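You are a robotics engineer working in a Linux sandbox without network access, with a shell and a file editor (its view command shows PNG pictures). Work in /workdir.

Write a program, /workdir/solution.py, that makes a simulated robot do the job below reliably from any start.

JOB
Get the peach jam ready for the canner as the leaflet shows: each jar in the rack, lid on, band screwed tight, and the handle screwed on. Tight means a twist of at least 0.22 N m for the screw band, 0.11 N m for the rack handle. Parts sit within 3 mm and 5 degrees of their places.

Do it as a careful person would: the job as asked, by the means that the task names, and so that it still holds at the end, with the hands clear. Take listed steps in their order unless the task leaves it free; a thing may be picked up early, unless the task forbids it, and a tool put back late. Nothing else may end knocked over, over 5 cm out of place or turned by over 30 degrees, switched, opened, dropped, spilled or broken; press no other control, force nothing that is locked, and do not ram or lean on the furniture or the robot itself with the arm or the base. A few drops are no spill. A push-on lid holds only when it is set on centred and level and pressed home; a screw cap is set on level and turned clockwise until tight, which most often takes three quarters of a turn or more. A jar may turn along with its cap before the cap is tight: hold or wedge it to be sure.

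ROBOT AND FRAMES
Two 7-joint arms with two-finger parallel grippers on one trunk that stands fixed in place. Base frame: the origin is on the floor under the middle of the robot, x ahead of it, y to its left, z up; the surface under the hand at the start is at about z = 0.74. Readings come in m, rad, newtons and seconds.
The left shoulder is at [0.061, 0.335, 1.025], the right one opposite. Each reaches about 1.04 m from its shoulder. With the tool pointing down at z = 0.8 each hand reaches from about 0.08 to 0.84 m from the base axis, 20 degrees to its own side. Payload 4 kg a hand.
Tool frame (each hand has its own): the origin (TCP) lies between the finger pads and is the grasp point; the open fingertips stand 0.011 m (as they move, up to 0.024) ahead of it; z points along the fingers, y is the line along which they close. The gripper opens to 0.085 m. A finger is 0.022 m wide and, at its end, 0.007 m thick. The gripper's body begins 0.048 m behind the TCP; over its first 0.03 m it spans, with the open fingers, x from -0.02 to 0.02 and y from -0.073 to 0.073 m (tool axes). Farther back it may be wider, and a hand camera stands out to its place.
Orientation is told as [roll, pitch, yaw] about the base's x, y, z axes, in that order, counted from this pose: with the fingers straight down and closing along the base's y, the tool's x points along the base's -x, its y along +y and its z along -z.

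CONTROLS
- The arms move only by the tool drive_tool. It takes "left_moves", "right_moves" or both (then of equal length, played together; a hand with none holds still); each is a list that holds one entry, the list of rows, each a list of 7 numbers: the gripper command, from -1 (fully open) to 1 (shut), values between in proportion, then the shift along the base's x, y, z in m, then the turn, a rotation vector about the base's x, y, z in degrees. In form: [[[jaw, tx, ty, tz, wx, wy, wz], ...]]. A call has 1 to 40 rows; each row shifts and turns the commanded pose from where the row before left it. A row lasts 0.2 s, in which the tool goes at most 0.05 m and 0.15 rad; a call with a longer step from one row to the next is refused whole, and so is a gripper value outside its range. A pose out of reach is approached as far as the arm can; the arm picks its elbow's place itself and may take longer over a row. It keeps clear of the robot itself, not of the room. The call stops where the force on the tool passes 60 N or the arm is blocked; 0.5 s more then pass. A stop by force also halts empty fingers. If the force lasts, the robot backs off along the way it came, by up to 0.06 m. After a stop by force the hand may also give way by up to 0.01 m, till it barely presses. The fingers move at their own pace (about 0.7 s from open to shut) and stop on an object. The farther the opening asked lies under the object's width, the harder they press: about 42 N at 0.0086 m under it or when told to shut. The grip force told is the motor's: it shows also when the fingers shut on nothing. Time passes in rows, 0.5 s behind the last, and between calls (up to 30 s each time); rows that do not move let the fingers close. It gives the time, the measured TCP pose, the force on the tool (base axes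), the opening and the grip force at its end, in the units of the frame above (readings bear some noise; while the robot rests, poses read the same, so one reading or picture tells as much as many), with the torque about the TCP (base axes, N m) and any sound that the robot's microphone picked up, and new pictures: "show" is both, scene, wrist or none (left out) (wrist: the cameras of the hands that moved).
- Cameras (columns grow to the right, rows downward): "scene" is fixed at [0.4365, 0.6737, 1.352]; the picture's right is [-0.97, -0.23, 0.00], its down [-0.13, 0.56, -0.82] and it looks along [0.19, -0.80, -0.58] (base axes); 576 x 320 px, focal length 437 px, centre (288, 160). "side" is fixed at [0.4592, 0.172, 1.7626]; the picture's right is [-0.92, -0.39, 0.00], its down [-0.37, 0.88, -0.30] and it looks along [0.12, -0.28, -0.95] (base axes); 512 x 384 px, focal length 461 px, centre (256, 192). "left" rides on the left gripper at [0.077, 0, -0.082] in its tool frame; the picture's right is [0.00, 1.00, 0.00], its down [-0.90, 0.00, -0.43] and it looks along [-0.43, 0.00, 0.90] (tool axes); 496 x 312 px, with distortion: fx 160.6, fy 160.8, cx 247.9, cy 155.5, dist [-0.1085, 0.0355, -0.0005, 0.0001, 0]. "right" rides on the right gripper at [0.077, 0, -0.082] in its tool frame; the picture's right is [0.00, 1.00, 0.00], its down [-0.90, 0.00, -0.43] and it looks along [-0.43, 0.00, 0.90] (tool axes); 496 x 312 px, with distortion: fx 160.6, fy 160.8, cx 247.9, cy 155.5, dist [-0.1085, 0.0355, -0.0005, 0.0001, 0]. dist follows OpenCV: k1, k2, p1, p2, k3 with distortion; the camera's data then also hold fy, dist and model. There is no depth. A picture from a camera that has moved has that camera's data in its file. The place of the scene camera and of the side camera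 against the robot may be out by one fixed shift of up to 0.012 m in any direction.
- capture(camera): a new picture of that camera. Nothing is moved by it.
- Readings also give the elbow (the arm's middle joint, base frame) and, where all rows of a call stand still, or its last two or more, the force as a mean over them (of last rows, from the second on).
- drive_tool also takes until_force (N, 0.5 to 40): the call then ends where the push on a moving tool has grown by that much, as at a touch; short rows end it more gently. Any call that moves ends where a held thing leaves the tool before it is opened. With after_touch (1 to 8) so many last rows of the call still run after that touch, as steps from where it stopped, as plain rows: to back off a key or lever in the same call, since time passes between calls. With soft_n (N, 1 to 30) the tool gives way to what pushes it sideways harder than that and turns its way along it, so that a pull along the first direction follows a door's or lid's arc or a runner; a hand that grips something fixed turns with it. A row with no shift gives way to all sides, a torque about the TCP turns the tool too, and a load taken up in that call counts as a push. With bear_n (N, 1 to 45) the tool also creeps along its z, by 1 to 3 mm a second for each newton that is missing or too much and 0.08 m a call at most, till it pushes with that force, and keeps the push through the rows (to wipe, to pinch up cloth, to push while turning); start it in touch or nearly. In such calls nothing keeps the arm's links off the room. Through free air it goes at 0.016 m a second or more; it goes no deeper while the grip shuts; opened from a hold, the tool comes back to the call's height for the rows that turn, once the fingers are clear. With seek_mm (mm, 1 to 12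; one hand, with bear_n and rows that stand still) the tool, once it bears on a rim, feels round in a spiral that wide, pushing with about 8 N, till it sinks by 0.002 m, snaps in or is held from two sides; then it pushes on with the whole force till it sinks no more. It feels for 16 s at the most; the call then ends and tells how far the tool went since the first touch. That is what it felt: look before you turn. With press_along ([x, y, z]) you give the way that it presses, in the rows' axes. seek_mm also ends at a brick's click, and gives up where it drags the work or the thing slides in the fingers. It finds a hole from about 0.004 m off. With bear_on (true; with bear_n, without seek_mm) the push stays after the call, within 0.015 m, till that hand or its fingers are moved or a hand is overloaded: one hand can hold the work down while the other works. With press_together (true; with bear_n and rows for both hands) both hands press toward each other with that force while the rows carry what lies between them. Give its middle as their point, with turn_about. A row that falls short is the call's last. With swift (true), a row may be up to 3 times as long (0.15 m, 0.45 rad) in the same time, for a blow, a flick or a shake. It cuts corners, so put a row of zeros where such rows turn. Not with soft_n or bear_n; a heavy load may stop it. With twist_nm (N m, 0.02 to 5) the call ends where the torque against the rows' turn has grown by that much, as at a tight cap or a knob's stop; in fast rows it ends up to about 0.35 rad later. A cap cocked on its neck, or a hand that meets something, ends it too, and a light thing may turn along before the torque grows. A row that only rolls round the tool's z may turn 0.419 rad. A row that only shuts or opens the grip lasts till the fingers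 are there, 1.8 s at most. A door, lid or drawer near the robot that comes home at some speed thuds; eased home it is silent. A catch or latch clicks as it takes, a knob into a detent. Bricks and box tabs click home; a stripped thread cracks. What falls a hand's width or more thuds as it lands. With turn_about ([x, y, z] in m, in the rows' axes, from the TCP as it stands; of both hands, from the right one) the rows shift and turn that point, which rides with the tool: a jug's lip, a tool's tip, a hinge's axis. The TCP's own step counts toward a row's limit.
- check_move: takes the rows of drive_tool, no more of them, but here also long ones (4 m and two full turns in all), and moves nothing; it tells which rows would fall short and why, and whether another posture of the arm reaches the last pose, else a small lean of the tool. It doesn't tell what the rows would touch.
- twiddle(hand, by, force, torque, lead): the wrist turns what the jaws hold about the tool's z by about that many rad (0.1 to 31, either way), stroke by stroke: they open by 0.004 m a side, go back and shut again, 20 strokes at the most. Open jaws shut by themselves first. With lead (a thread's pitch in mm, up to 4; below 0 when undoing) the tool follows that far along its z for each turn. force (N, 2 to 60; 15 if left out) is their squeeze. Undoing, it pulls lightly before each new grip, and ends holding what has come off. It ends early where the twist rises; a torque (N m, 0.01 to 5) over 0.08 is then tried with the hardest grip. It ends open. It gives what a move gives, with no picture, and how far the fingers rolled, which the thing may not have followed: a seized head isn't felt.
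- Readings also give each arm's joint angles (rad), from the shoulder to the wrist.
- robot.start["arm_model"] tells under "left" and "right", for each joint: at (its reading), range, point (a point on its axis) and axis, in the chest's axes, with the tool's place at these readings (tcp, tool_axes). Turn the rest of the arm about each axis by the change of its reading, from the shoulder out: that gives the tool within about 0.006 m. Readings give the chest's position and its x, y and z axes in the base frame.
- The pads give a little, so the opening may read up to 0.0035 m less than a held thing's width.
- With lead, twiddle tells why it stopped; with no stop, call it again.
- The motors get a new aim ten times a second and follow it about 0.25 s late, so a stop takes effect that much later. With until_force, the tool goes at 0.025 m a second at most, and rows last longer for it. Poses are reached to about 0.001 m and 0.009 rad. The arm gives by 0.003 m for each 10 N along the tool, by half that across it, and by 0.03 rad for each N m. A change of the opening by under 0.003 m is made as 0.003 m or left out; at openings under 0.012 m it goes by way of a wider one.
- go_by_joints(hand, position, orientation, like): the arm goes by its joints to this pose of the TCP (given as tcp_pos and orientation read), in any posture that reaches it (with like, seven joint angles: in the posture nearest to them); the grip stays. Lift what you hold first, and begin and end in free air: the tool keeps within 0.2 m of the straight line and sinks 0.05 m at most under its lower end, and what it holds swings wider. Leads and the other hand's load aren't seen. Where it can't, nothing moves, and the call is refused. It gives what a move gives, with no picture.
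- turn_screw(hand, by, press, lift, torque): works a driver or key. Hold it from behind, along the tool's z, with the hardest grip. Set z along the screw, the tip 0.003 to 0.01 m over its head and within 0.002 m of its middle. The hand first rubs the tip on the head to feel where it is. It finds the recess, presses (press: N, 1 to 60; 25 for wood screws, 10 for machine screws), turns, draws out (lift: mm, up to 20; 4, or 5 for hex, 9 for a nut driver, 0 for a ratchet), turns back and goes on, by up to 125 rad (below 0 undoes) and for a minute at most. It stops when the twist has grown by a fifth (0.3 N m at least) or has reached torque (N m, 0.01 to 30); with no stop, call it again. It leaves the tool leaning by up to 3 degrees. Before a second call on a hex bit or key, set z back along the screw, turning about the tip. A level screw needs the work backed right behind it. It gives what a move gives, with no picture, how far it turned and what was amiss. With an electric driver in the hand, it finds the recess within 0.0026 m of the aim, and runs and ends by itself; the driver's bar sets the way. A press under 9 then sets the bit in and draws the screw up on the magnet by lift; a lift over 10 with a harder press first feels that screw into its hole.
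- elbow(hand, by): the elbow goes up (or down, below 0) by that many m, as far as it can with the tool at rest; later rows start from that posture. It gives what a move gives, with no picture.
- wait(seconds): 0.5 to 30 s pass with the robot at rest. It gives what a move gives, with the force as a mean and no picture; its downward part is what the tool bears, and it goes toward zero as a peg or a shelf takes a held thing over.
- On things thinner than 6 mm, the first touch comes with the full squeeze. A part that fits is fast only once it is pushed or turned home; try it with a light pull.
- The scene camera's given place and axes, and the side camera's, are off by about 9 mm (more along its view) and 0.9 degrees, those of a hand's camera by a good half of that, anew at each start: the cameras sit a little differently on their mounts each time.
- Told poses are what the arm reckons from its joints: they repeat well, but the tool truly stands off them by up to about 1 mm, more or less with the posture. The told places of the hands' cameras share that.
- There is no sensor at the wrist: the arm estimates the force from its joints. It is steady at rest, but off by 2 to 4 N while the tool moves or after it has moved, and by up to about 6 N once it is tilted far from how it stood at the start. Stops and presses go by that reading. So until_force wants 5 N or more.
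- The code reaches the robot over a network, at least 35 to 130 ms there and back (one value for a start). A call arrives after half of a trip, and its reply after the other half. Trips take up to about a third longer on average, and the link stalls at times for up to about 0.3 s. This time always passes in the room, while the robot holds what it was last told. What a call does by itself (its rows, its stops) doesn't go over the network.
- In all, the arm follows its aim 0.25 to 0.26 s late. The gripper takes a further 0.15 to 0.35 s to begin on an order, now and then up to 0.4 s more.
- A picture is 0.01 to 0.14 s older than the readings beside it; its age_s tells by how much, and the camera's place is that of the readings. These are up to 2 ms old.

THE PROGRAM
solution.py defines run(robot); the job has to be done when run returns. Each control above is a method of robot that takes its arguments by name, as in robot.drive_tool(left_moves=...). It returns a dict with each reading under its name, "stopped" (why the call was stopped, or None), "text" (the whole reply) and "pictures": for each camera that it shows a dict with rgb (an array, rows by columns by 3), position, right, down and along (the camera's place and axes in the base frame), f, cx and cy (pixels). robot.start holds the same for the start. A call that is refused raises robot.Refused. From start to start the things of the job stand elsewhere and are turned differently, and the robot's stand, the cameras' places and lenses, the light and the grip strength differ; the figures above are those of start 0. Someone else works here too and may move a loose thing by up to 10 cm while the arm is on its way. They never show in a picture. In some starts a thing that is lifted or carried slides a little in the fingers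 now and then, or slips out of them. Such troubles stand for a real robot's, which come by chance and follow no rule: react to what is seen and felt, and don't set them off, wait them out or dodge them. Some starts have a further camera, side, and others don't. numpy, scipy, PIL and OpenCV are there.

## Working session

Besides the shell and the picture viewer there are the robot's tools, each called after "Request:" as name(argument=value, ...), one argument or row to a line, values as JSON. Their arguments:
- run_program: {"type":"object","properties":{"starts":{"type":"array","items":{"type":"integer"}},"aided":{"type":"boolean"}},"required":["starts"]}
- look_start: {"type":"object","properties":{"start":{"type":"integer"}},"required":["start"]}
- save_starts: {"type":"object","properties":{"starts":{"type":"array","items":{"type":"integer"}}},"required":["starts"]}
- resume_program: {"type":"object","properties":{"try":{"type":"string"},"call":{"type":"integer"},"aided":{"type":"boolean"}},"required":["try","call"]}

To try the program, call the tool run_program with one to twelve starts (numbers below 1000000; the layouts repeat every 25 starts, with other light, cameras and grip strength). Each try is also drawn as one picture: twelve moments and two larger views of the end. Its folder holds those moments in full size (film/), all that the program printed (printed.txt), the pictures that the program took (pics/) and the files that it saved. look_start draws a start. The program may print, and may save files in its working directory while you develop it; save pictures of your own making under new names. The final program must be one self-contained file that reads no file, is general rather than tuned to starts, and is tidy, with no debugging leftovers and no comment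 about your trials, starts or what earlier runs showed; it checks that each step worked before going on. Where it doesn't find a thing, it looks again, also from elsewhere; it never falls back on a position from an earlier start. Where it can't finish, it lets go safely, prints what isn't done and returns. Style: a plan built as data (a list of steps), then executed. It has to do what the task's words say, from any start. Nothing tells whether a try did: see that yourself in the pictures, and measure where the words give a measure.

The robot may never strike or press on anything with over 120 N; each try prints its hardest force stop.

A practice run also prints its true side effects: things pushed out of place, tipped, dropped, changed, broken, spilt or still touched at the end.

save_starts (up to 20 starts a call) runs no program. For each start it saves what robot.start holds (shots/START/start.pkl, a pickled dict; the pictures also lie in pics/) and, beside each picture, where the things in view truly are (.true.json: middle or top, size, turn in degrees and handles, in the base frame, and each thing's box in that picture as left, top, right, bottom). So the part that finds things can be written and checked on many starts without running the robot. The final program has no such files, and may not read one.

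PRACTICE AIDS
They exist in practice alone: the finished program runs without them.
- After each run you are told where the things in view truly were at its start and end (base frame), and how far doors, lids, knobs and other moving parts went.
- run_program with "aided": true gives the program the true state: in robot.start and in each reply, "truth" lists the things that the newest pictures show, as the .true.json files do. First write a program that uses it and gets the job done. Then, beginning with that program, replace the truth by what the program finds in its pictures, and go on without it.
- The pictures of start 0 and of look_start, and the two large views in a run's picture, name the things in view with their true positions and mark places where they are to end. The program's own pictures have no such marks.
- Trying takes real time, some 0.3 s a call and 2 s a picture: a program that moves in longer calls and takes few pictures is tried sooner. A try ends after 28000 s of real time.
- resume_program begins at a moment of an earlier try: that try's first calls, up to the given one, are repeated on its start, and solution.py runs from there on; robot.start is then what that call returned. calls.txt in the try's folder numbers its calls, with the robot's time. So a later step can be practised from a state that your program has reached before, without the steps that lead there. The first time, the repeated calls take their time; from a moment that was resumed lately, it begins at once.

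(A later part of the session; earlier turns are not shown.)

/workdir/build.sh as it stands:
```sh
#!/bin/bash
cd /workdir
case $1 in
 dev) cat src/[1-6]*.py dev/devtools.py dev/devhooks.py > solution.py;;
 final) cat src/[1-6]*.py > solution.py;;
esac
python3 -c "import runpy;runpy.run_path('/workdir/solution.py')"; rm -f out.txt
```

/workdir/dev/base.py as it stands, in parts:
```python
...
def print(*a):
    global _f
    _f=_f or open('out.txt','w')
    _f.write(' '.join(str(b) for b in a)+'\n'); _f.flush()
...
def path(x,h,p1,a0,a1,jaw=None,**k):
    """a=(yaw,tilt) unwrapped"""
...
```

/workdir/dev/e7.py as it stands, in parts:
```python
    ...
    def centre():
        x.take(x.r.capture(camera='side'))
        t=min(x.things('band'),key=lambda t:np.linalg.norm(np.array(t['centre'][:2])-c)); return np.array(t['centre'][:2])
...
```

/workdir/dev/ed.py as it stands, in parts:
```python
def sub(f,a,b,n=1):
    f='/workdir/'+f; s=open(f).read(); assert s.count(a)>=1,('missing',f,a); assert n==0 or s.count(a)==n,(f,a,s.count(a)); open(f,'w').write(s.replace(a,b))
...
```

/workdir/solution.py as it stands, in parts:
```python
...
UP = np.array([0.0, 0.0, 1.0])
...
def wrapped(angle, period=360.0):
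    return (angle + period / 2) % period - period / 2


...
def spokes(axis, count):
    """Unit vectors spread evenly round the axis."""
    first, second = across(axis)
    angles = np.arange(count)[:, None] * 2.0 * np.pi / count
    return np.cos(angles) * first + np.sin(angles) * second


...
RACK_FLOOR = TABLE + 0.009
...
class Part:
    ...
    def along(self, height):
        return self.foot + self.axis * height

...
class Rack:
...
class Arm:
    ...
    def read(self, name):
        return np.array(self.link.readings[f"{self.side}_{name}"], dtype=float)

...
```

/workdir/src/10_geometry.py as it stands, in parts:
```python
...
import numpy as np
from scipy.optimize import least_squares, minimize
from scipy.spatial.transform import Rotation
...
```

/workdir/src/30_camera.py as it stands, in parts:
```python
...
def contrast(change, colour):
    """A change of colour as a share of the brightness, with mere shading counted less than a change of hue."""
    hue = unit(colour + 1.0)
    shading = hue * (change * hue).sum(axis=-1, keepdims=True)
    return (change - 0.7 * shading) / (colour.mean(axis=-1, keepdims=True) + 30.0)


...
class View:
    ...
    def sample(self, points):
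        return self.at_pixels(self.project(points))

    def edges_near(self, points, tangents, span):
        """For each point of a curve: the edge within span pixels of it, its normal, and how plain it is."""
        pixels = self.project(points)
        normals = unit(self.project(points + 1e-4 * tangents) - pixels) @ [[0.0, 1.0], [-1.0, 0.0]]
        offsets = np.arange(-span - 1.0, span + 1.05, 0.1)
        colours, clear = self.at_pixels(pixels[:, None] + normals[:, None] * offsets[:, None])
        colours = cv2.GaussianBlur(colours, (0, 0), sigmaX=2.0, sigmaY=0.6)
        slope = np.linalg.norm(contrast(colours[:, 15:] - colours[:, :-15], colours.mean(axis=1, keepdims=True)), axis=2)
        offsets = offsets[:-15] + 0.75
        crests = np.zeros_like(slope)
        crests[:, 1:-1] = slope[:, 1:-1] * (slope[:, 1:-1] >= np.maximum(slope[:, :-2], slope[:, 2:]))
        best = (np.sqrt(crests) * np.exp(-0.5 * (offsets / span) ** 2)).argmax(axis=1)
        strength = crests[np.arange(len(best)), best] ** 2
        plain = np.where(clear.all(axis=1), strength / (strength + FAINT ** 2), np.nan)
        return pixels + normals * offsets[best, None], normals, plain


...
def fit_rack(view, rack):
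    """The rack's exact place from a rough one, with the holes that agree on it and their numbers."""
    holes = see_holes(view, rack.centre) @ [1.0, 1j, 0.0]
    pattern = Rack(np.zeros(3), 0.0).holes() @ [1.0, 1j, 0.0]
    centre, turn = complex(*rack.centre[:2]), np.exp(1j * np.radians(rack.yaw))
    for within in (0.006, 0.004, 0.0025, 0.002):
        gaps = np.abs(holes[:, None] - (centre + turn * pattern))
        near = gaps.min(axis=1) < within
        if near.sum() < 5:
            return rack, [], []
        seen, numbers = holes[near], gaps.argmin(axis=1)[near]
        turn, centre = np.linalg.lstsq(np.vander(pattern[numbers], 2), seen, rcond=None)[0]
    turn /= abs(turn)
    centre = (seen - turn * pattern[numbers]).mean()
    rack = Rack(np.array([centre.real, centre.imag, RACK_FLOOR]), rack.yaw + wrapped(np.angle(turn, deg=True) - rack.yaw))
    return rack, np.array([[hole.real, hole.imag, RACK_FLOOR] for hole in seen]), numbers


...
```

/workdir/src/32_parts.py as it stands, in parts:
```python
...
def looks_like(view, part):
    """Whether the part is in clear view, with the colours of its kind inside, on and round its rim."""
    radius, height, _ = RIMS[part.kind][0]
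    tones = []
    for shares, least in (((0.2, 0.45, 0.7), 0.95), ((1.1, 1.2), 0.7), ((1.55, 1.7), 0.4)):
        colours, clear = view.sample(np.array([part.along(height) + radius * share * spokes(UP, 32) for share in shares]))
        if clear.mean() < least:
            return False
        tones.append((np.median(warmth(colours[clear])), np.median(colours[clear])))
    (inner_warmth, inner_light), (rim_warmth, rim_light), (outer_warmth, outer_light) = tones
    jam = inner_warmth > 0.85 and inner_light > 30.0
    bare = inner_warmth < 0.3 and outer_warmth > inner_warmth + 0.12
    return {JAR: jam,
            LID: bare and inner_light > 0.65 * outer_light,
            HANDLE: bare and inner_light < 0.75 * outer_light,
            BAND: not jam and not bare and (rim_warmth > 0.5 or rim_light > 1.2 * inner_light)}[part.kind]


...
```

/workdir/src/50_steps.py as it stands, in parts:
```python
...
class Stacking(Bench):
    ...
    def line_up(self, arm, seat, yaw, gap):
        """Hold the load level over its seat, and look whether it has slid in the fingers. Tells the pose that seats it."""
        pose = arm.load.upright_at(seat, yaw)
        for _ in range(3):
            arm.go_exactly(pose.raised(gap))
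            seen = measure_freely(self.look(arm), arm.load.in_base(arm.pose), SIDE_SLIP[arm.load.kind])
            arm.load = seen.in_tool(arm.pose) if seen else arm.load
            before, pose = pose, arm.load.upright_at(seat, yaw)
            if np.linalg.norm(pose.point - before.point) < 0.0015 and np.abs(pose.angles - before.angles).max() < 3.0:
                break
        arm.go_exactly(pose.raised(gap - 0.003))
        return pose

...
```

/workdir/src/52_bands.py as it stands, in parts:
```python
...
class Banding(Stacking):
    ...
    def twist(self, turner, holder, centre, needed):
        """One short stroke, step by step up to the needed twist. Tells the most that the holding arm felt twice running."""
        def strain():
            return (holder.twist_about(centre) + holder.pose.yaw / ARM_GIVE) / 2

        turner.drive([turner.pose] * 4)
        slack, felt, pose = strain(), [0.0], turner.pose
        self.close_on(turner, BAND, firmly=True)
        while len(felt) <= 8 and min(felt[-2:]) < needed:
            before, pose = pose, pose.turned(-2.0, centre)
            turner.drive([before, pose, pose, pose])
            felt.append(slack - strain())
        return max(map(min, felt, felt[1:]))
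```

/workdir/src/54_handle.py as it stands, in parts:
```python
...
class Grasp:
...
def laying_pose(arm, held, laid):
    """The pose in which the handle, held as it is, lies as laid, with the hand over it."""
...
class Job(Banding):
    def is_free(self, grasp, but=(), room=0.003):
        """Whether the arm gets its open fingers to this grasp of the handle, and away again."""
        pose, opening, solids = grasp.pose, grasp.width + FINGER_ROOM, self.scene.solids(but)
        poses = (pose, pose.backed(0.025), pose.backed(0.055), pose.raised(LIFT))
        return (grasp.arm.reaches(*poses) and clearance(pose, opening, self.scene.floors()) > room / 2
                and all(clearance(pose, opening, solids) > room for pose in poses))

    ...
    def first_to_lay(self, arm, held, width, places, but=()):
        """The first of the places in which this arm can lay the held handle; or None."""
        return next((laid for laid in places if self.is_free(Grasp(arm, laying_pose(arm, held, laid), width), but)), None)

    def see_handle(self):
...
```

```bash
cd /workdir && python3 - <<'EOF'
import sys
sys.path.insert(0,'dev')
from ed import sub, swap
sub('src/30_camera.py','''        slope = np.linalg.norm(contrast(colours[:, 15:] - colours[:, :-15], colours.mean(axis=1, keepdims=True)), axis=2)
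''','''        change = colours[:, 15:] - colours[:, :-15]
        slope = np.linalg.norm(contrast(change, colours.mean(axis=1, keepdims=True)), axis=2)
''')
sub('src/30_camera.py','''    rack = Rack(np.array([centre.real, centre.imag, RACK_FLOOR]), rack.yaw + wrapped(np.angle(turn, deg=True) - rack.yaw))
    return rack, np.array([[hole.real, hole.imag, RACK_FLOOR] for hole in seen]), numbers
''','''    yaw = rack.yaw + wrapped(np.angle(turn, deg=True) - rack.yaw)
    centre, *holes = [np.array([place.real, place.imag, RACK_FLOOR]) for place in (centre, *seen)]
    return Rack(centre, yaw), np.array(holes), numbers
''')
sub('src/32_parts.py','''        colours, clear = view.sample(np.array([part.along(height) + radius * share * spokes(UP, 32) for share in shares]))
''','''        circles = np.array([part.along(height) + radius * share * spokes(UP, 32) for share in shares])
        colours, clear = view.sample(circles)
''')
sub('src/50_steps.py','''"""Hold the load level over its seat, and look whether it has slid in the fingers. Tells the pose that seats it."""''',
'''"""Hold the load level over its seat and look whether it has slid. Tells the pose that seats it."""''')
sub('src/52_bands.py','''"""One short stroke, step by step up to the needed twist. Tells the most that the holding arm felt twice running."""''',
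'''"""One short stroke, step by step up to the needed twist. Tells the most that was felt twice running."""''')
sub('src/54_handle.py','''        return next((laid for laid in places if self.is_free(Grasp(arm, laying_pose(arm, held, laid), width), but)), None)
''','''        free = (laid for laid in places if self.is_free(Grasp(arm, laying_pose(arm, held, laid), width), but))
        return next(free, None)
''')
EOF
./build.sh final; awk 'length>120' solution.py; python3 - <<'EOF'
import ast,re,collections
src=open('/workdir/solution.py').read()
t=ast.parse(src)
defs=[]
for n in ast.walk(t):
    if isinstance(n,(ast.FunctionDef,ast.ClassDef)): defs.append(n.name)
for n in t.body:
    if isinstance(n,ast.Assign):
        for x in n.targets:
            if isinstance(x,ast.Name): defs.append(x.id)
    if isinstance(n,(ast.Import,ast.ImportFrom)):
        defs+= [a.asname or a.name for a in n.names]
    if isinstance(n,ast.ClassDef):
        for m in n.body:
            if isinstance(m,ast.Assign): defs+=[x.id for x in m.targets]
uses=collections.Counter()
for n in ast.walk(t):
    if isinstance(n,ast.Name) and isinstance(n.ctx,ast.Load): uses[n.id]+=1
    if isinstance(n,ast.Attribute) and isinstance(n.ctx,ast.Load): uses[n.attr]+=1
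print('unused',[d for d in defs if not uses[d]])
attrs={n.attr for n in ast.walk(t) if isinstance(n,ast.Attribute) and isinstance(n.ctx,ast.Store)}
print('unused attrs',[a for a in attrs if not uses[a]])
for f in ast.walk(t):
    if isinstance(f,ast.FunctionDef):
        loads={n.id for n in ast.walk(f) if isinstance(n,ast.Name) and isinstance(n.ctx,ast.Load)}
        st={n.id for n in ast.walk(f) if isinstance(n,ast.Name) and isinstance(n.ctx,ast.Store)}|{a.arg for a in f.args.args}
        u=st-loads-{'_','self','cls'}
        if u: print(f.name,u)
EOF
grep -n "open(\|truth\|pickle\|print(" solution.py; wc solution.py; tail -25 dev/devhooks.py
```

```text
unused ['__init__', '__init__', '__init__', '__init__', '__init__', '__init__', 'minimize']
unused attrs []
2183:            print(f"Trouble in '{step.text}': {trouble}.")
2195:        print(f"The hands are not back at the sides: {trouble}.")
2196:    print("Not done: " + "; ".join(step.text for step in plan) + "." if plan else "The jars are ready for the canner.")
  2196  11452 101875 solution.py
    for step in plan: step.action = traced(step, step.action)
    job.recover = traced(None, job.recover)
    return [s for s in plan if (STOP_AT is None or s.number < STOP_AT) and s.number not in SKIP]
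def dev_trouble(job, trouble):
    log('TROUBLE call', CALLS[0], trouble, [(f.name, f.lineno) for f in traceback.extract_tb(trouble.__traceback__) if not f.name.startswith(('g', '_dev'))])
    for arm in (job.left, job.right):
        if apart(arm.pose.point, arm.home.point) > 0.02: show(arm, '    ')
    TROUBLES[0] += 1
    if TROUBLES[0] >= MAX_TROUBLES: raise SystemExit
_carry_out = carry_out
def carry_out(job, step):
    STEP[0] = '%d %s' % (step.number, step.text)
    log('==', STEP[0], 'call', CALLS[0], 't', job.link.readings['time_s'], 'cpu', round(time.process_time()))
    with open('states.pkl', 'ab') as out: pickle.dump((CALLS[0], step.number, dump_state(job)), out)
    return _carry_out(job, step)
_unfold = Bench.unfold
def _dev_unfold(self, arm):
    j = arm.read('joint angles').round(1); _unfold(self, arm)
    log('     unfold', arm.side, j, '->', arm.read('joint angles').round(1))
Bench.unfold = _dev_unfold
_press = Arm.press
def _dev_press(self, **k):
    _press(self, **k)
    if self.load and self.load.kind is HANDLE: log('     press', k, 'foot', mm(self.pose.to_base(self.load.foot) - at_height(JOB[0].scene.rack.centre, STUD_TOP)), 'F', self.read('wrist_force'), self.pose.angles.round())
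Arm.press = _dev_press
```

```bash
cd /workdir && sed -i 's/from scipy.optimize import least_squares, minimize/from scipy.optimize import least_squares/' src/10_geometry.py && grep -n minimize dev/devtools.py dev/devhooks.py; ./build.sh dev; cat dev/brief.sh
```

```text
#!/bin/bash
# brief.sh RUN FROM_STEP TO_STEP
awk -v a=$2 -v b=$3 '/^== /{n=$2} n>=a && n<=b' /workdir/runs/$1/out.txt | cut -c1-${4:-200}
```

Request:
run_program(
  starts=[153,154,155,158,162,164],
  aided=true,
)

```text
start 153: the program ran to its end; ended at 1155 s after 678 calls; force stops 0; side effects: none; picture: runs/035_start153/film.png
truly, at the start (base frame, m): small canning rack middle [0.593, 0.116, 0.757], turned -97.0 degrees; little peach jam jar middle [0.6, 0.395, 0.775], turned -90.0 degrees; flat canning lid middle [0.487, -0.072, 0.763], turned -90.0 degrees; little peach jam jar middle [0.6, 0.305, 0.775], turned -90.0 degrees; flat canning lid middle [0.487, -0.15, 0.763], turned -90.0 degrees; little peach jam jar middle [0.51, 0.395, 0.775], turned -90.0 degrees; flat canning lid middle [0.565, -0.072, 0.763], turned -90.0 degrees; little peach jam jar middle [0.51, 0.305, 0.775], turned -90.0 degrees; flat canning lid middle [0.565, -0.15, 0.763], turned -90.0 degrees; screw band middle [0.397, -0.208, 0.747], turned 10.0 degrees; screw band middle [0.581, -0.242, 0.755], turned -101.0 degrees; screw band middle [0.643, -0.072, 0.755], turned -90.0 degrees; screw band middle [0.643, -0.15, 0.755], turned -90.0 degrees; rack handle middle [0.723, -0.236, 0.753], turned -30.0 degrees; lid drying board middle [0.565, -0.15, 0.753], turned -90.0 degrees; blue enamel jar tray middle [0.555, 0.35, 0.745], turned -90.0 degrees
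truly, at the end (base frame, m): small canning rack middle [0.596, 0.119, 0.757], turned -99.0 degrees; little peach jam jar middle [0.561, 0.168, 0.78], turned 150.0 degrees; flat canning lid middle [0.645, 0.154, 0.811], turned 150.0 degrees; little peach jam jar middle [0.547, 0.085, 0.78], turned 125.0 degrees; flat canning lid middle [0.631, 0.071, 0.811], turned 83.0 degrees; little peach jam jar middle [0.631, 0.071, 0.78], turned 154.0 degrees; flat canning lid middle [0.562, 0.168, 0.811], turned 169.0 degrees; little peach jam jar middle [0.644, 0.155, 0.78], turned 152.0 degrees; flat canning lid middle [0.548, 0.085, 0.811], turned 157.0 degrees; screw band middle [0.644, 0.155, 0.807], turned 114.0 degrees; screw band middle [0.631, 0.071, 0.807], turned 4.0 degrees; screw band middle [0.561, 0.168, 0.807], turned -15.0 degrees; screw band middle [0.547, 0.085, 0.807], turned -30.0 degrees; rack handle middle [0.596, 0.119, 0.818], turned 175.0 degrees; blue enamel jar tray middle [0.555, 0.35, 0.745], turned -90.0 degrees; water bottle middle [0.55, 0.81, 0.906], turned 90.0 degrees
The jars are ready for the canner.

start 154: the program ran to its end; ended at 1098 s after 604 calls; force stops 0; side effects: none; picture: runs/035_start154/film.png
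truly, at the start (base frame, m): small canning rack middle [0.668, 0.027, 0.757], turned -83.0 degrees; little peach jam jar middle [0.65, 0.295, 0.775], turned -90.0 degrees; flat canning lid middle [0.537, -0.172, 0.763], turned -90.0 degrees; little peach jam jar middle [0.65, 0.205, 0.775], turned -90.0 degrees; flat canning lid middle [0.537, -0.25, 0.763], turned -90.0 degrees; little peach jam jar middle [0.56, 0.295, 0.775], turned -90.0 degrees; flat canning lid middle [0.615, -0.172, 0.763], turned -90.0 degrees; little peach jam jar middle [0.56, 0.205, 0.775], turned -90.0 degrees; flat canning lid middle [0.615, -0.25, 0.763], turned -90.0 degrees; screw band middle [0.537, -0.328, 0.755], turned -90.0 degrees; screw band middle [0.783, -0.364, 0.747], turned 112.0 degrees; screw band middle [0.693, -0.172, 0.755], turned -90.0 degrees; screw band middle [0.693, -0.25, 0.755], turned -90.0 degrees; rack handle middle [0.758, -0.278, 0.758], turned 19.0 degrees; lid drying board middle [0.615, -0.25, 0.753], turned -90.0 degrees; blue enamel jar tray middle [0.605, 0.25, 0.745], turned -90.0 degrees
truly, at the end (base frame, m): small canning rack middle [0.639, 0.026, 0.757], turned -84.0 degrees; little peach jam jar middle [0.593, 0.065, 0.78], turned 150.0 degrees; flat canning lid middle [0.684, -0.011, 0.811], turned 149.0 degrees; little peach jam jar middle [0.601, -0.018, 0.78], turned 146.0 degrees; flat canning lid middle [0.676, 0.071, 0.811], turned 150.0 degrees; little peach jam jar middle [0.677, 0.072, 0.78], turned 151.0 degrees; flat canning lid middle [0.593, 0.065, 0.811], turned 150.0 degrees; little peach jam jar middle [0.684, -0.01, 0.78], turned 139.0 degrees; flat canning lid middle [0.601, -0.019, 0.811], turned 146.0 degrees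; screw band middle [0.677, 0.072, 0.807], turned -27.0 degrees; screw band middle [0.601, -0.018, 0.807], turned 164.0 degrees; screw band middle [0.593, 0.065, 0.807], turned -34.0 degrees; screw band middle [0.684, -0.01, 0.807], turned -35.0 degrees; rack handle middle [0.639, 0.026, 0.818], turned 127.0 degrees; water bottle middle [0.6, 0.71, 0.906], turned 90.0 degrees; pill dish middle [0.32, 0.73, 0.81], turned 0.0 degrees
The jars are ready for the canner.

start 155: the program ran to its end; ended at 1126 s after 625 calls; force stops 0; side effects: none; picture: runs/035_start155/film.png
truly, at the start (base frame, m): small canning rack middle [0.599, -0.017, 0.757], turned -91.0 degrees; little peach jam jar middle [0.591, 0.249, 0.775], turned -88.0 degrees; flat canning lid middle [0.487, -0.222, 0.763], turned -90.0 degrees; little peach jam jar middle [0.594, 0.159, 0.775], turned -88.0 degrees; flat canning lid middle [0.487, -0.3, 0.763], turned -90.0 degrees; little peach jam jar middle [0.5, 0.246, 0.775], turned -88.0 degrees; flat canning lid middle [0.565, -0.222, 0.763], turned -90.0 degrees; little peach jam jar middle [0.503, 0.155, 0.775], turned -88.0 degrees; flat canning lid middle [0.565, -0.3, 0.763], turned -90.0 degrees; screw band middle [0.448, -0.475, 0.747], turned 1.0 degrees; screw band middle [0.565, -0.378, 0.755], turned -90.0 degrees; screw band middle [0.643, -0.222, 0.755], turned -90.0 degrees; screw band middle [0.643, -0.3, 0.755], turned -90.0 degrees; rack handle middle [0.71, -0.364, 0.757], turned 18.0 degrees; blue enamel jar tray middle [0.547, 0.202, 0.745], turned -88.0 degrees; lid drying board middle [0.565, -0.3, 0.753], turned -90.0 degrees
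truly, at the end (base frame, m): small canning rack middle [0.602, -0.015, 0.757], turned -94.0 degrees; little peach jam jar middle [0.564, 0.03, 0.78], turned 156.0 degrees; flat canning lid middle [0.642, -0.06, 0.811], turned 153.0 degrees; little peach jam jar middle [0.558, -0.053, 0.78], turned 123.0 degrees; flat canning lid middle [0.648, 0.023, 0.811], turned 121.0 degrees; little peach jam jar middle [0.648, 0.024, 0.78], turned 153.0 degrees; flat canning lid middle [0.558, -0.053, 0.811], turned 150.0 degrees; little peach jam jar middle [0.642, -0.06, 0.78], turned -154.0 degrees; flat canning lid middle [0.564, 0.029, 0.811], turned 153.0 degrees; screw band middle [0.648, 0.024, 0.807], turned 55.0 degrees; screw band middle [0.642, -0.06, 0.807], turned -29.0 degrees; screw band middle [0.564, 0.03, 0.807], turned -32.0 degrees; screw band middle [0.558, -0.053, 0.807], turned -19.0 degrees; rack handle middle [0.602, -0.015, 0.818], turned 124.0 degrees; water bottle middle [0.55, 0.66, 0.906], turned 90.0 degrees; lid drying board middle [0.565, -0.3, 0.753], turned -90.0 degrees
The jars are ready for the canner.

start 158: the program ran to its end; ended at 1245 s after 699 calls; force stops 0; side effects: none; picture: runs/035_start158/film.png
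truly, at the start (base frame, m): small canning rack middle [0.672, 0.112, 0.757], turned -93.0 degrees; little peach jam jar middle [0.65, 0.395, 0.775], turned -90.0 degrees; flat canning lid middle [0.537, -0.072, 0.763], turned -90.0 degrees; little peach jam jar middle [0.65, 0.305, 0.775], turned -90.0 degrees; flat canning lid middle [0.537, -0.15, 0.763], turned -90.0 degrees; little peach jam jar middle [0.56, 0.395, 0.775], turned -90.0 degrees; flat canning lid middle [0.615, -0.072, 0.763], turned -90.0 degrees; little peach jam jar middle [0.56, 0.305, 0.775], turned -90.0 degrees; flat canning lid middle [0.615, -0.15, 0.763], turned -90.0 degrees; screw band middle [0.493, -0.306, 0.747], turned -175.0 degrees; screw band middle [0.781, -0.258, 0.747], turned 159.0 degrees; screw band middle [0.693, -0.072, 0.755], turned -90.0 degrees; screw band middle [0.693, -0.15, 0.755], turned -90.0 degrees; rack handle middle [0.616, -0.246, 0.758], turned -112.0 degrees; lid drying board middle [0.615, -0.15, 0.753], turned -90.0 degrees; blue enamel jar tray middle [0.605, 0.35, 0.745], turned -90.0 degrees
truly, at the end (base frame, m): small canning rack middle [0.642, 0.106, 0.757], turned -90.0 degrees; little peach jam jar middle [0.601, 0.063, 0.78], turned 152.0 degrees; flat canning lid middle [0.684, 0.148, 0.811], turned 157.0 degrees; little peach jam jar middle [0.599, 0.149, 0.78], turned 150.0 degrees; flat canning lid middle [0.685, 0.064, 0.811], turned 145.0 degrees; little peach jam jar middle [0.685, 0.064, 0.78], turned 145.0 degrees; flat canning lid middle [0.601, 0.064, 0.811], turned 153.0 degrees; little peach jam jar middle [0.684, 0.148, 0.78], turned 157.0 degrees; flat canning lid middle [0.599, 0.149, 0.811], turned 140.0 degrees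; screw band middle [0.684, 0.148, 0.807], turned -114.0 degrees; screw band middle [0.601, 0.063, 0.807], turned -135.0 degrees; screw band middle [0.685, 0.064, 0.807], turned -38.0 degrees; screw band middle [0.599, 0.149, 0.807], turned -34.0 degrees; rack handle middle [0.642, 0.106, 0.818], turned 126.0 degrees; blue enamel jar tray middle [0.605, 0.35, 0.745], turned -90.0 degrees; lid middle [0.6, 0.81, 1.01], turned 90.0 degrees
Trouble in 'set the near right band on its jar': the fingers met something on their way round the band.
Trouble in 'screw the handle on': the handle has slipped from the right hand.
The jars are ready for the canner.

start 162: the program ran to its end; ended at 888 s after 467 calls; force stops 0; side effects: none; picture: runs/035_start162/film.png
truly, at the start (base frame, m): small canning rack middle [0.646, -0.017, 0.757], turned -87.0 degrees; little peach jam jar middle [0.65, 0.245, 0.775], turned -90.0 degrees; flat canning lid middle [0.537, -0.222, 0.763], turned -90.0 degrees; little peach jam jar middle [0.65, 0.155, 0.775], turned -90.0 degrees; flat canning lid middle [0.537, -0.3, 0.763], turned -90.0 degrees; little peach jam jar middle [0.56, 0.245, 0.775], turned -90.0 degrees; flat canning lid middle [0.615, -0.222, 0.763], turned -90.0 degrees; little peach jam jar middle [0.56, 0.155, 0.775], turned -90.0 degrees; flat canning lid middle [0.615, -0.3, 0.763], turned -90.0 degrees; screw band middle [0.526, -0.484, 0.747], turned 79.0 degrees; screw band middle [0.782, -0.342, 0.747], turned 24.0 degrees; screw band middle [0.693, -0.222, 0.755], turned -90.0 degrees; screw band middle [0.693, -0.3, 0.755], turned -90.0 degrees; rack handle middle [0.602, -0.406, 0.761], turned -104.0 degrees; blue enamel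 jar tray middle [0.605, 0.2, 0.745], turned -90.0 degrees; lid drying board middle [0.615, -0.3, 0.753], turned -90.0 degrees
truly, at the end (base frame, m): small canning rack middle [0.629, -0.018, 0.757], turned -88.0 degrees; little peach jam jar middle [0.688, 0.281, 0.776], turned -56.0 degrees; flat canning lid middle [0.537, -0.222, 0.763], turned -90.0 degrees; little peach jam jar middle [0.586, 0.022, 0.78], turned -90.0 degrees; flat canning lid middle [0.537, -0.3, 0.763], turned -90.0 degrees; little peach jam jar middle [0.671, 0.025, 0.78], turned -69.0 degrees; flat canning lid middle [0.615, -0.222, 0.763], turned -90.0 degrees; little peach jam jar middle [0.674, -0.059, 0.78], turned -119.0 degrees; flat canning lid middle [0.615, -0.3, 0.763], turned -90.0 degrees; screw band middle [0.526, -0.484, 0.747], turned 79.0 degrees; screw band middle [0.782, -0.342, 0.747], turned 24.0 degrees; screw band middle [0.693, -0.222, 0.755], turned -90.0 degrees; screw band middle [0.693, -0.3, 0.755], turned -90.0 degrees; rack handle middle [0.602, -0.406, 0.761], turned -104.0 degrees; water bottle middle [0.6, 0.66, 0.906], turned 90.0 degrees; lid drying board middle [0.615, -0.3, 0.753], turned -90.0 degrees
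Trouble in 'set the far right jar in its place': the jar has slipped from the left hand.
Trouble in 'set the near right jar in its place': the jar has slipped from the left hand.
Trouble in 'set the near right jar in its place': no jar is to be seen.
Trouble in 'set the near right jar in its place': no jar is to be seen.
Trouble in 'set the near right jar in its place': no jar is to be seen.
Trouble in 'set the near right jar in its place': no jar is to be seen.
Trouble in 'set the near right jar in its place': no jar is to be seen.

start 164: the program ran to its end; ended at 1159 s after 625 calls; force stops 0; side effects: none; picture: runs/035_start164/film.png
truly, at the start (base frame, m): small canning rack middle [0.697, 0.127, 0.757], turned -86.0 degrees; little peach jam jar middle [0.7, 0.395, 0.775], turned -90.0 degrees; flat canning lid middle [0.587, -0.072, 0.763], turned -90.0 degrees; little peach jam jar middle [0.7, 0.305, 0.775], turned -90.0 degrees; flat canning lid middle [0.587, -0.15, 0.763], turned -90.0 degrees; little peach jam jar middle [0.61, 0.395, 0.775], turned -90.0 degrees; flat canning lid middle [0.665, -0.072, 0.763], turned -90.0 degrees; little peach jam jar middle [0.61, 0.305, 0.775], turned -90.0 degrees; flat canning lid middle [0.665, -0.15, 0.763], turned -90.0 degrees; screw band middle [0.505, -0.243, 0.747], turned 86.0 degrees; screw band middle [0.665, -0.228, 0.755], turned -90.0 degrees; screw band middle [0.743, -0.072, 0.755], turned -90.0 degrees; screw band middle [0.747, -0.16, 0.755], turned -157.0 degrees; rack handle middle [0.82, -0.249, 0.753], turned -9.0 degrees; lid drying board middle [0.665, -0.15, 0.753], turned -90.0 degrees; blue enamel jar tray middle [0.655, 0.35, 0.745], turned -90.0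 degrees
truly, at the end (base frame, m): small canning rack middle [0.666, 0.124, 0.757], turned -92.0 degrees; little peach jam jar middle [0.626, 0.167, 0.78], turned 127.0 degrees; flat canning lid middle [0.709, 0.164, 0.811], turned 143.0 degrees; little peach jam jar middle [0.623, 0.083, 0.78], turned 142.0 degrees; flat canning lid middle [0.707, 0.081, 0.811], turned 140.0 degrees; little peach jam jar middle [0.709, 0.164, 0.78], turned 144.0 degrees; flat canning lid middle [0.626, 0.166, 0.811], turned 145.0 degrees; little peach jam jar middle [0.707, 0.081, 0.78], turned 85.0 degrees; flat canning lid middle [0.623, 0.083, 0.811], turned 49.0 degrees; screw band middle [0.709, 0.164, 0.807], turned 164.0 degrees; screw band middle [0.707, 0.081, 0.807], turned -41.0 degrees; screw band middle [0.626, 0.167, 0.807], turned -39.0 degrees; screw band middle [0.623, 0.083, 0.807], turned -111.0 degrees; rack handle middle [0.666, 0.124, 0.818], turned 165.0 degrees; blue enamel jar tray middle [0.655, 0.35, 0.745], turned -90.0 degrees; lid drying board middle [0.665, -0.15, 0.753], turned -90.0 degrees
The jars are ready for the canner.
```

```bash
cd /workdir && dev/brief.sh 035_start162 9 10 230 | head -90; cat dev/sheet.py; cat dev/t30.py | head -30
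```

```text
== 9 set the near left jar in its place call 138 t 240.5 cpu 43
     measure see_part #41 jar 0.76 shift [-0.3 0.2 0.0] err [0.0 1.1 0.0] lean 0/0
     measure_freely pick #42 jar 0.82 shift [0.0 0.0 0.0] err [0.0 1.1 0.0] lean 0/0
     take left [650.0 156.1 744.0] [140.  -0.   0.] w 0.0557
     measure_freely line_up #44 jar 0.73 shift [0.1 0.1 0.0] err [0.2 1.1 0.0] lean 0/0
     feel lower short [0.3] left [140.  -0.  -0.] F [ 0.1  0.4 -0.4] w 0.0557
     measure <genexpr> #45 jar 0.54 shift [0.1 -0.7 0.0] err [0.1 1.2 0.0] lean 0/0
== 10 set the near right jar in its place call 162 t 270.0 cpu 47
     measure see_part #47 jar 0.78 shift [-1.6 0.4 0.0] err [-0.4 1.4 0.0] lean 0/0
     measure_freely pick #48 jar 0.76 shift [0.1 0.3 0.0] err [-0.2 1.7 0.0] lean 0/0
     take left [649.8 246.7 744.0] [140.  -0.   0.] w 0.0557
   ! 172 stopped in row 4 (left hand): the held thing left the tool; the commanded pose is now the measured one
TROUBLE call 172 the jar has slipped from the left hand [('fill', 1673), ('set_down', 1636), ('see_seat', 1584), ('look_from', 1343), ('travel', 1310), ('check_load', 546)]
     left t 284.8 [0.6248 0.1877 0.8882] [140.2  -0.2  -0.1] F [ 0.7 -0.7  0.3] T [ 0.01  0.07 -0.03] w 0.036 0.0 j [ 0.4  0.8  0.2  1.2 -0.2  1.2  0.6]
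     rack #49 shift [0.1 0.4] -0.0 err [0.5 1.6]
     measure review #50 jar 0.32 NONE, prior err [2.9 -81.7 0.0] lean 0/0
     measure review #51 jar 0.36 NONE, prior err [2.9 -81.7 0.0] lean 0/0
     review [] []
     survey board [ 0.6165 -0.3001  0.753 ] leaflet True missing [1, 0, 0, 0] b[527.9 -483.6] h[550.7 -400.3] b[783.6 -341.8] b[694.2 -221.1] l[616.2 -299.2] b[694.6 -299.5] l[616.0 -221.4] l[537.3 -300.0] l[537.4 -221.4]
TROUBLE call 220 no jar is to be seen [('fill', 1673), ('pick', 1559)]
     left t 384.7 [0.4924 0.4597 0.9603] [180.3  -7.6   0.2] F [-0.9  0.5 -0.5] T [-0.05 -0.2   0.14] w 0.0853 0.1 j [ 0.1  0.4  0.6  1.8 -0.3  1.   0.6]
     rack #67 shift [0.3 0.1] 0.2 err [0.8 1.7]
     measure review #68 jar 0.32 NONE, prior err [3.3 -81.7 0.0] lean 0/0
     measure review #69 jar 0.35 NONE, prior err [3.3 -81.7 0.0] lean 0/0
     review [] []
     unfold right [-1.   0.6 -1.   1.6  0.5  1.2  0. ] -> [-0.4  0.4 -0.   1.7  0.   1.1  0.5]
     survey board [ 0.6162 -0.3     0.753 ] leaflet True missing [1, 0, 0, 0] b[528.1 -484.1] h[546.2 -399.0] b[783.8 -341.5] b[694.1 -299.7] l[615.8 -221.3] b[693.7 -222.1] l[616.1 -299.2] l[537.2 -221.8] l[537.2 -299.4]
TROUBLE call 270 no jar is to be seen [('fill', 1673), ('pick', 1559)]
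     left t 486.5 [0.4916 0.4635 0.9597] [194.8  -7.9   0. ] F [ 0.1 -0.8  0. ] T [0.01 0.02 0.18] w 0.0853 0.2 j [ 0.3  0.4  0.8  1.8 -0.4  1.   0.4]
     rack #85 shift [0.1 -0.0] -0.0 err [0.9 1.7]
     measure review #86 jar 0.32 NONE, prior err [3.3 -81.8 0.0] lean 0/0
     measure review #87 jar 0.39 NONE, prior err [3.3 -81.8 0.0] lean 0/0
     review [] []
     survey board [ 0.616  -0.2997  0.753 ] leaflet True missing [1, 0, 0, 0] b[527.5 -483.8] h[547.4 -400.9] b[783.8 -341.4] b[693.8 -299.5] l[616.3 -299.2] b[694.3 -221.0] l[615.9 -221.6] l[537.3 -300.4] l[536.6 -222.7]
TROUBLE call 317 no jar is to be seen [('fill', 1673), ('pick', 1559)]
     left t 582.5 [0.4914 0.4566 0.9604] [165.   -8.    0.1] F [ 0.  -0.8 -1.4] T [-0.07  0.1   0.05] w 0.0853 0.0 j [ 0.2  0.4  0.7  1.8 -0.4  1.   1. ]
     rack #103 shift [0.1 -0.2] -0.0 err [0.9 1.5]
     measure review #104 jar 0.33 NONE, prior err [3.4 -81.9 0.0] lean 0/0
     measure review #105 jar 0.36 NONE, prior err [3.4 -81.9 0.0] lean 0/0
     review [] []
     unfold right [-1.   0.6 -1.1  1.6  0.6  1.2 -0. ] -> [-0.4  0.4 -0.   1.7  0.   1.1  0.5]
     survey board [ 0.6157 -0.2986  0.753 ] leaflet True missing [1, 0, 0, 0] b[527.8 -484.1] b[783.0 -341.8] b[694.5 -298.6] l[616.2 -220.9] h[546.0 -399.3] b[694.9 -220.5] l[616.5 -298.8] l[538.2 -300.5] l[538.1 -223.3]
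TROUBLE call 367 no jar is to be seen [('fill', 1673), ('pick', 1559)]
     left t 683.0 [0.4905 0.4658 0.9604] [207.6  -7.7  -0.1] F [-0.6 -0.4 -0.6] T [ 0.09 -0.19  0.12] w 0.0853 0.0 j [ 0.4  0.5  1.   1.8 -0.5  1.   0.3]
     measure review #122 jar 0.34 NONE, prior err [3.5 -82.4 0.0] lean 0/0
     measure review #123 jar 0.32 NONE, prior err [3.5 -82.4 0.0] lean 0/0
     review [] []
     survey board [ 0.6164 -0.3     0.753 ] leaflet True missing [1, 0, 0, 0] h[546.0 -398.3] b[528.0 -484.3] b[783.4 -341.8] b[694.1 -299.4] b[694.5 -221.5] l[615.7 -221.3] l[616.0 -299.2] l[536.6 -223.2] l[537.2 -300.4]
TROUBLE call 414 no jar is to be seen [('fill', 1673), ('pick', 1559)]
     left t 781.4 [0.4909 0.4546 0.9603] [152.3  -8.3  -0.1] F [-0.2  0.  -2. ] T [-0.14 -0.1   0.05] w 0.0853 0.1 j [ 0.2  0.4  0.8  1.8 -0.5  1.   1.2]
     rack #139 shift [0.2 0.4] 0.1 err [1.3 1.4]
     measure review #140 jar 0.28 NONE, prior err [3.7 -82.0 0.0] lean 0/0
     measure review #141 jar 0.38 NONE, prior err [3.7 -82.0 0.0] lean 0/0
     review [] []
     unfold right [-1.   0.6 -1.   1.6  0.5  1.2  0.1] -> [-0.4  0.4 -0.   1.7  0.   1.1  0.5]
     unfold left [ 0.2  0.5  0.9  1.7 -0.4  1.2  0.9] -> [-0.4  0.4 -0.   1.7  0.   1.1  0.5]
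     survey board [ 0.6162 -0.2992  0.753 ] leaflet True missing [1, 0, 0, 0] b[528.0 -483.9] h[546.8 -399.8] b[784.0 -341.7] b[693.9 -299.0] b[694.3 -220.8] l[615.8 -221.0] l[616.2 -299.0] l[537.9 -221.4] l[537.3 -299.4]
TROUBLE call 467 no jar is to be seen [('fill', 1673), ('pick', 1559)]
     left t 887.4 [0.4921 0.4614 0.9596] [187.5  -8.1  -0.2] F [ 0.2  1.7 -0.9] T [-0.38 -0.01  0.  ] w 0.0853 0.0 j [-0.2  0.3  0.2  1.8 -0.1  0.9  0.3]
from data import *
import sys
ims=[]
for spec in sys.argv[1:]:
    r,ids=spec.split(':'); D=load(r)
    for i in ids.split(','):
        d=D[int(i)]; im=pic(d)['rgb'][40:280,118:378]; im=cv2.resize(im,None,fx=1.5,fy=1.5,interpolation=cv2.INTER_CUBIC)
        cv2.putText(im,f"{r[4:]} #{i} {d['tag'].split('<')[0]}",(4,14),0,0.5,(0,255,0),1); ims.append(im)
save('a',ims,3)
from lib import *
for _f in sorted(glob.glob('/workdir/src/[45]*.py')): exec(compile(open(_f).read(), _f, 'exec'))
src=open('/workdir/dev/devtools.py').read().replace("_out = open('out.txt', 'w')","").replace("def log(","def _log(")
exec(src)
class R: start={s+'_'+k:v for s,g in (('left',1),('right',-1)) for k,v in (('joint angles',[0.]*7),('tcp_pos',[.47,.48*g,.96]),('orientation',[0,0,2.967*g]),('width',.085))}
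def job_at(d):
    j=Job(R()); restore_state(j,d['state']); return j
if __name__=='__main__':
  for run in ['029_start5','029_start16','029_start19','029_start15','029_start12','027_start4','027_start20']:
    for d in [d for d in load(run) if d['tag'].startswith('see_held_handle')][::2]:
        j=job_at(d); arm=j.right if d['side']=='right' else j.left; h=held(d)
        out=[]
        for yaw in arm.yaws:
            p=h.upright_at(at_height(j.scene.rack.centre,HANDLE.seat),yaw)
            if arm.overreach(p)==0 and abs(arm.wrist_angle(p))<160: out.append('%d:%.0f/%.0f'%(yaw,1e3*min(clearance(p.raised(u),HANDLE.opening,j.scene.solids(),0.012) for u in (0,.02,.045)),arm.wrist_bend(p)))
        print(run,d['i'],round(p.tilt),' '.join(out))
  for p,j6 in ((Pose(np.array([0.47,-0.48,0.96]),-170),1.1),(Pose(np.array([0.5907,-0.0069,0.93]),-223.1,52.9),2.04),(Pose(np.array([0.7157,0.1832,0.8884]),-150,-30),0.9),(Pose(np.array([0.5678,-0.1123,0.8321]),-264,44),0.9)):
    print(j.right.wrist_bend(p),np.degrees(j6))
```

View /workdir/runs/035_start162/film.png

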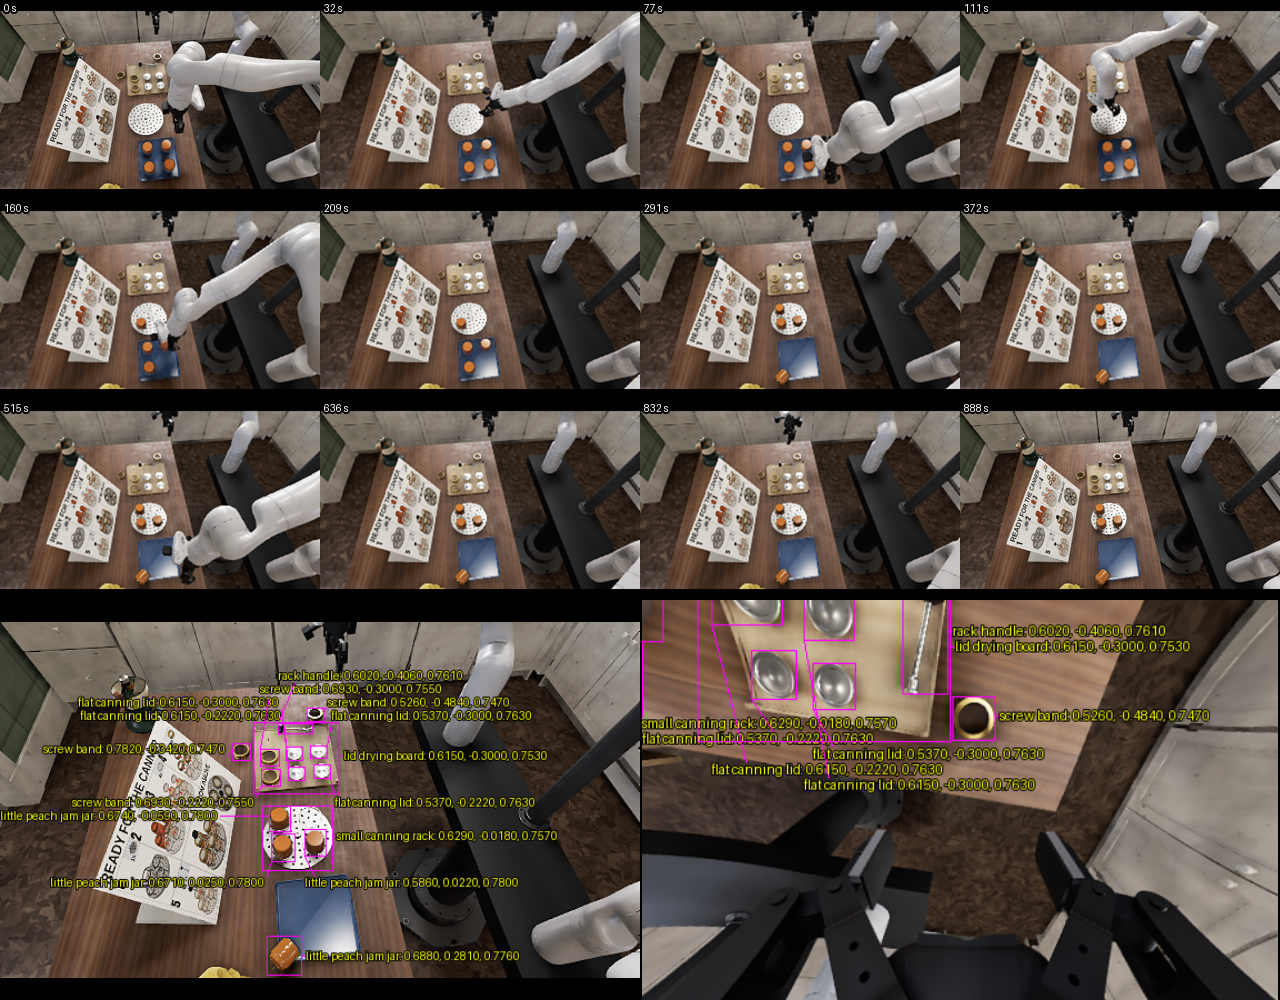

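```bash
cd /workdir && ls runs | wc -l; for r in runs/*; do [ -f $r/out.txt ] || continue; n=$(grep -c '^== ' $r/out.txt); grep -A1 "TROUBLE.*slipped" $r/out.txt | grep -v '^--' | paste - - | sed -E "s/TROUBLE call [0-9]+ the //; s/has slipped from the//; s/, [0-9]+\)//g; s/\('//g; s/'//g; s/ F \[.*//" | sed "s|^|${r#runs/} ($n) |" | cut -c1-210; done; echo; for r in runs/*; do [ -f $r/out.txt ] && grep -q '^== 10 ' $r/out.txt && echo $r; done | wc -l
```

```text
93
027_start5 (26) handle  right hand [ready_handle, lay_handle_down, travel, check_load]	     right t 773.5 [ 0.6563 -0.3575  0.8191] [-150.3   -0.1    0.8]
027_start8 (29) band  right hand [fill, pick, take, check_load]	     right t 514.5 [ 0.6633 -0.1384  0.8053] [-160.   -9.    0.]
027_start8 (29) band  right hand [fill, pick, take, check_load]	     right t 680.8 [ 0.6897 -0.0748  0.8059] [-140.2  -17.1    0.4]
029_start1 (29) jar  left hand [fill, set_down, see_seat, look_from, travel, check_load]	     left t 156.3 [0.5487 0.2972 0.8353] [150.3  -8.8   0.2]
029_start1 (29) jar  left hand [fill, set_down, see_seat, look_from, travel, check_load]	     left t 218.9 [0.5475 0.2948 0.8357] [170.3  -9.2   0. ]
029_start5 (29) jar  left hand [fill, set_down, see_seat, look_from, travel, check_load]	     left t 202.5 [0.5687 0.0947 0.8861] [210.   -0.2  -0.3]
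032_start102 (29) handle  right hand [ready_handle, lay_handle_down, travel, check_load]	     right t 752.1 [ 0.8153 -0.2781  0.8098] [-210.6  -12.3    0. ]
032_start111 (29) handle  right hand [ready_handle, lay_handle_down, travel, check_load]	     right t 778.2 [ 0.5895 -0.1797  0.8135] [-270.    -0.4    2.8]
032_start113 (29) jar  left hand [fill, pick, take, check_load]	     left t 186.8 [0.6902 0.2949 0.8303] [139.7   0.1   0. ]
032_start131 (29) handle  right hand [ready_handle, lay_handle_down, travel, check_load]	     right t 788.7 [ 0.5877 -0.3297  0.8143] [-270.    -0.2    2.8]
033_start131 (13) handle  right hand [ready_handle, lay_handle_down, travel, check_load]	     right t 244.0 [ 0.5901 -0.3301  0.8161] [-270.1   -0.2    3. ]
034_start42 (29) jar  left hand [fill, set_down, see_seat, look_from, travel, check_load]	     left t 138.0 [0.6108 0.2033 0.8861] [169.7  -8.9  -0.1]
035_start158 (29) handle  right hand [screw_handle, mount_handle, take_handle, take, check_load]	     right t 1043.6 [ 0.5642 -0.2282  0.8127] [-180.1  -36.5   -0.1]
035_start162 (11) jar  left hand [fill, pick, take, check_load]	     left t 157.7 [0.5551 0.1543 0.8297] [190.4  -8.9  -0.2]
035_start162 (11) jar  left hand [fill, set_down, see_seat, look_from, travel, check_load]	     left t 284.8 [0.6248 0.1877 0.8882] [140.2  -0.2  -0.1]

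62
```

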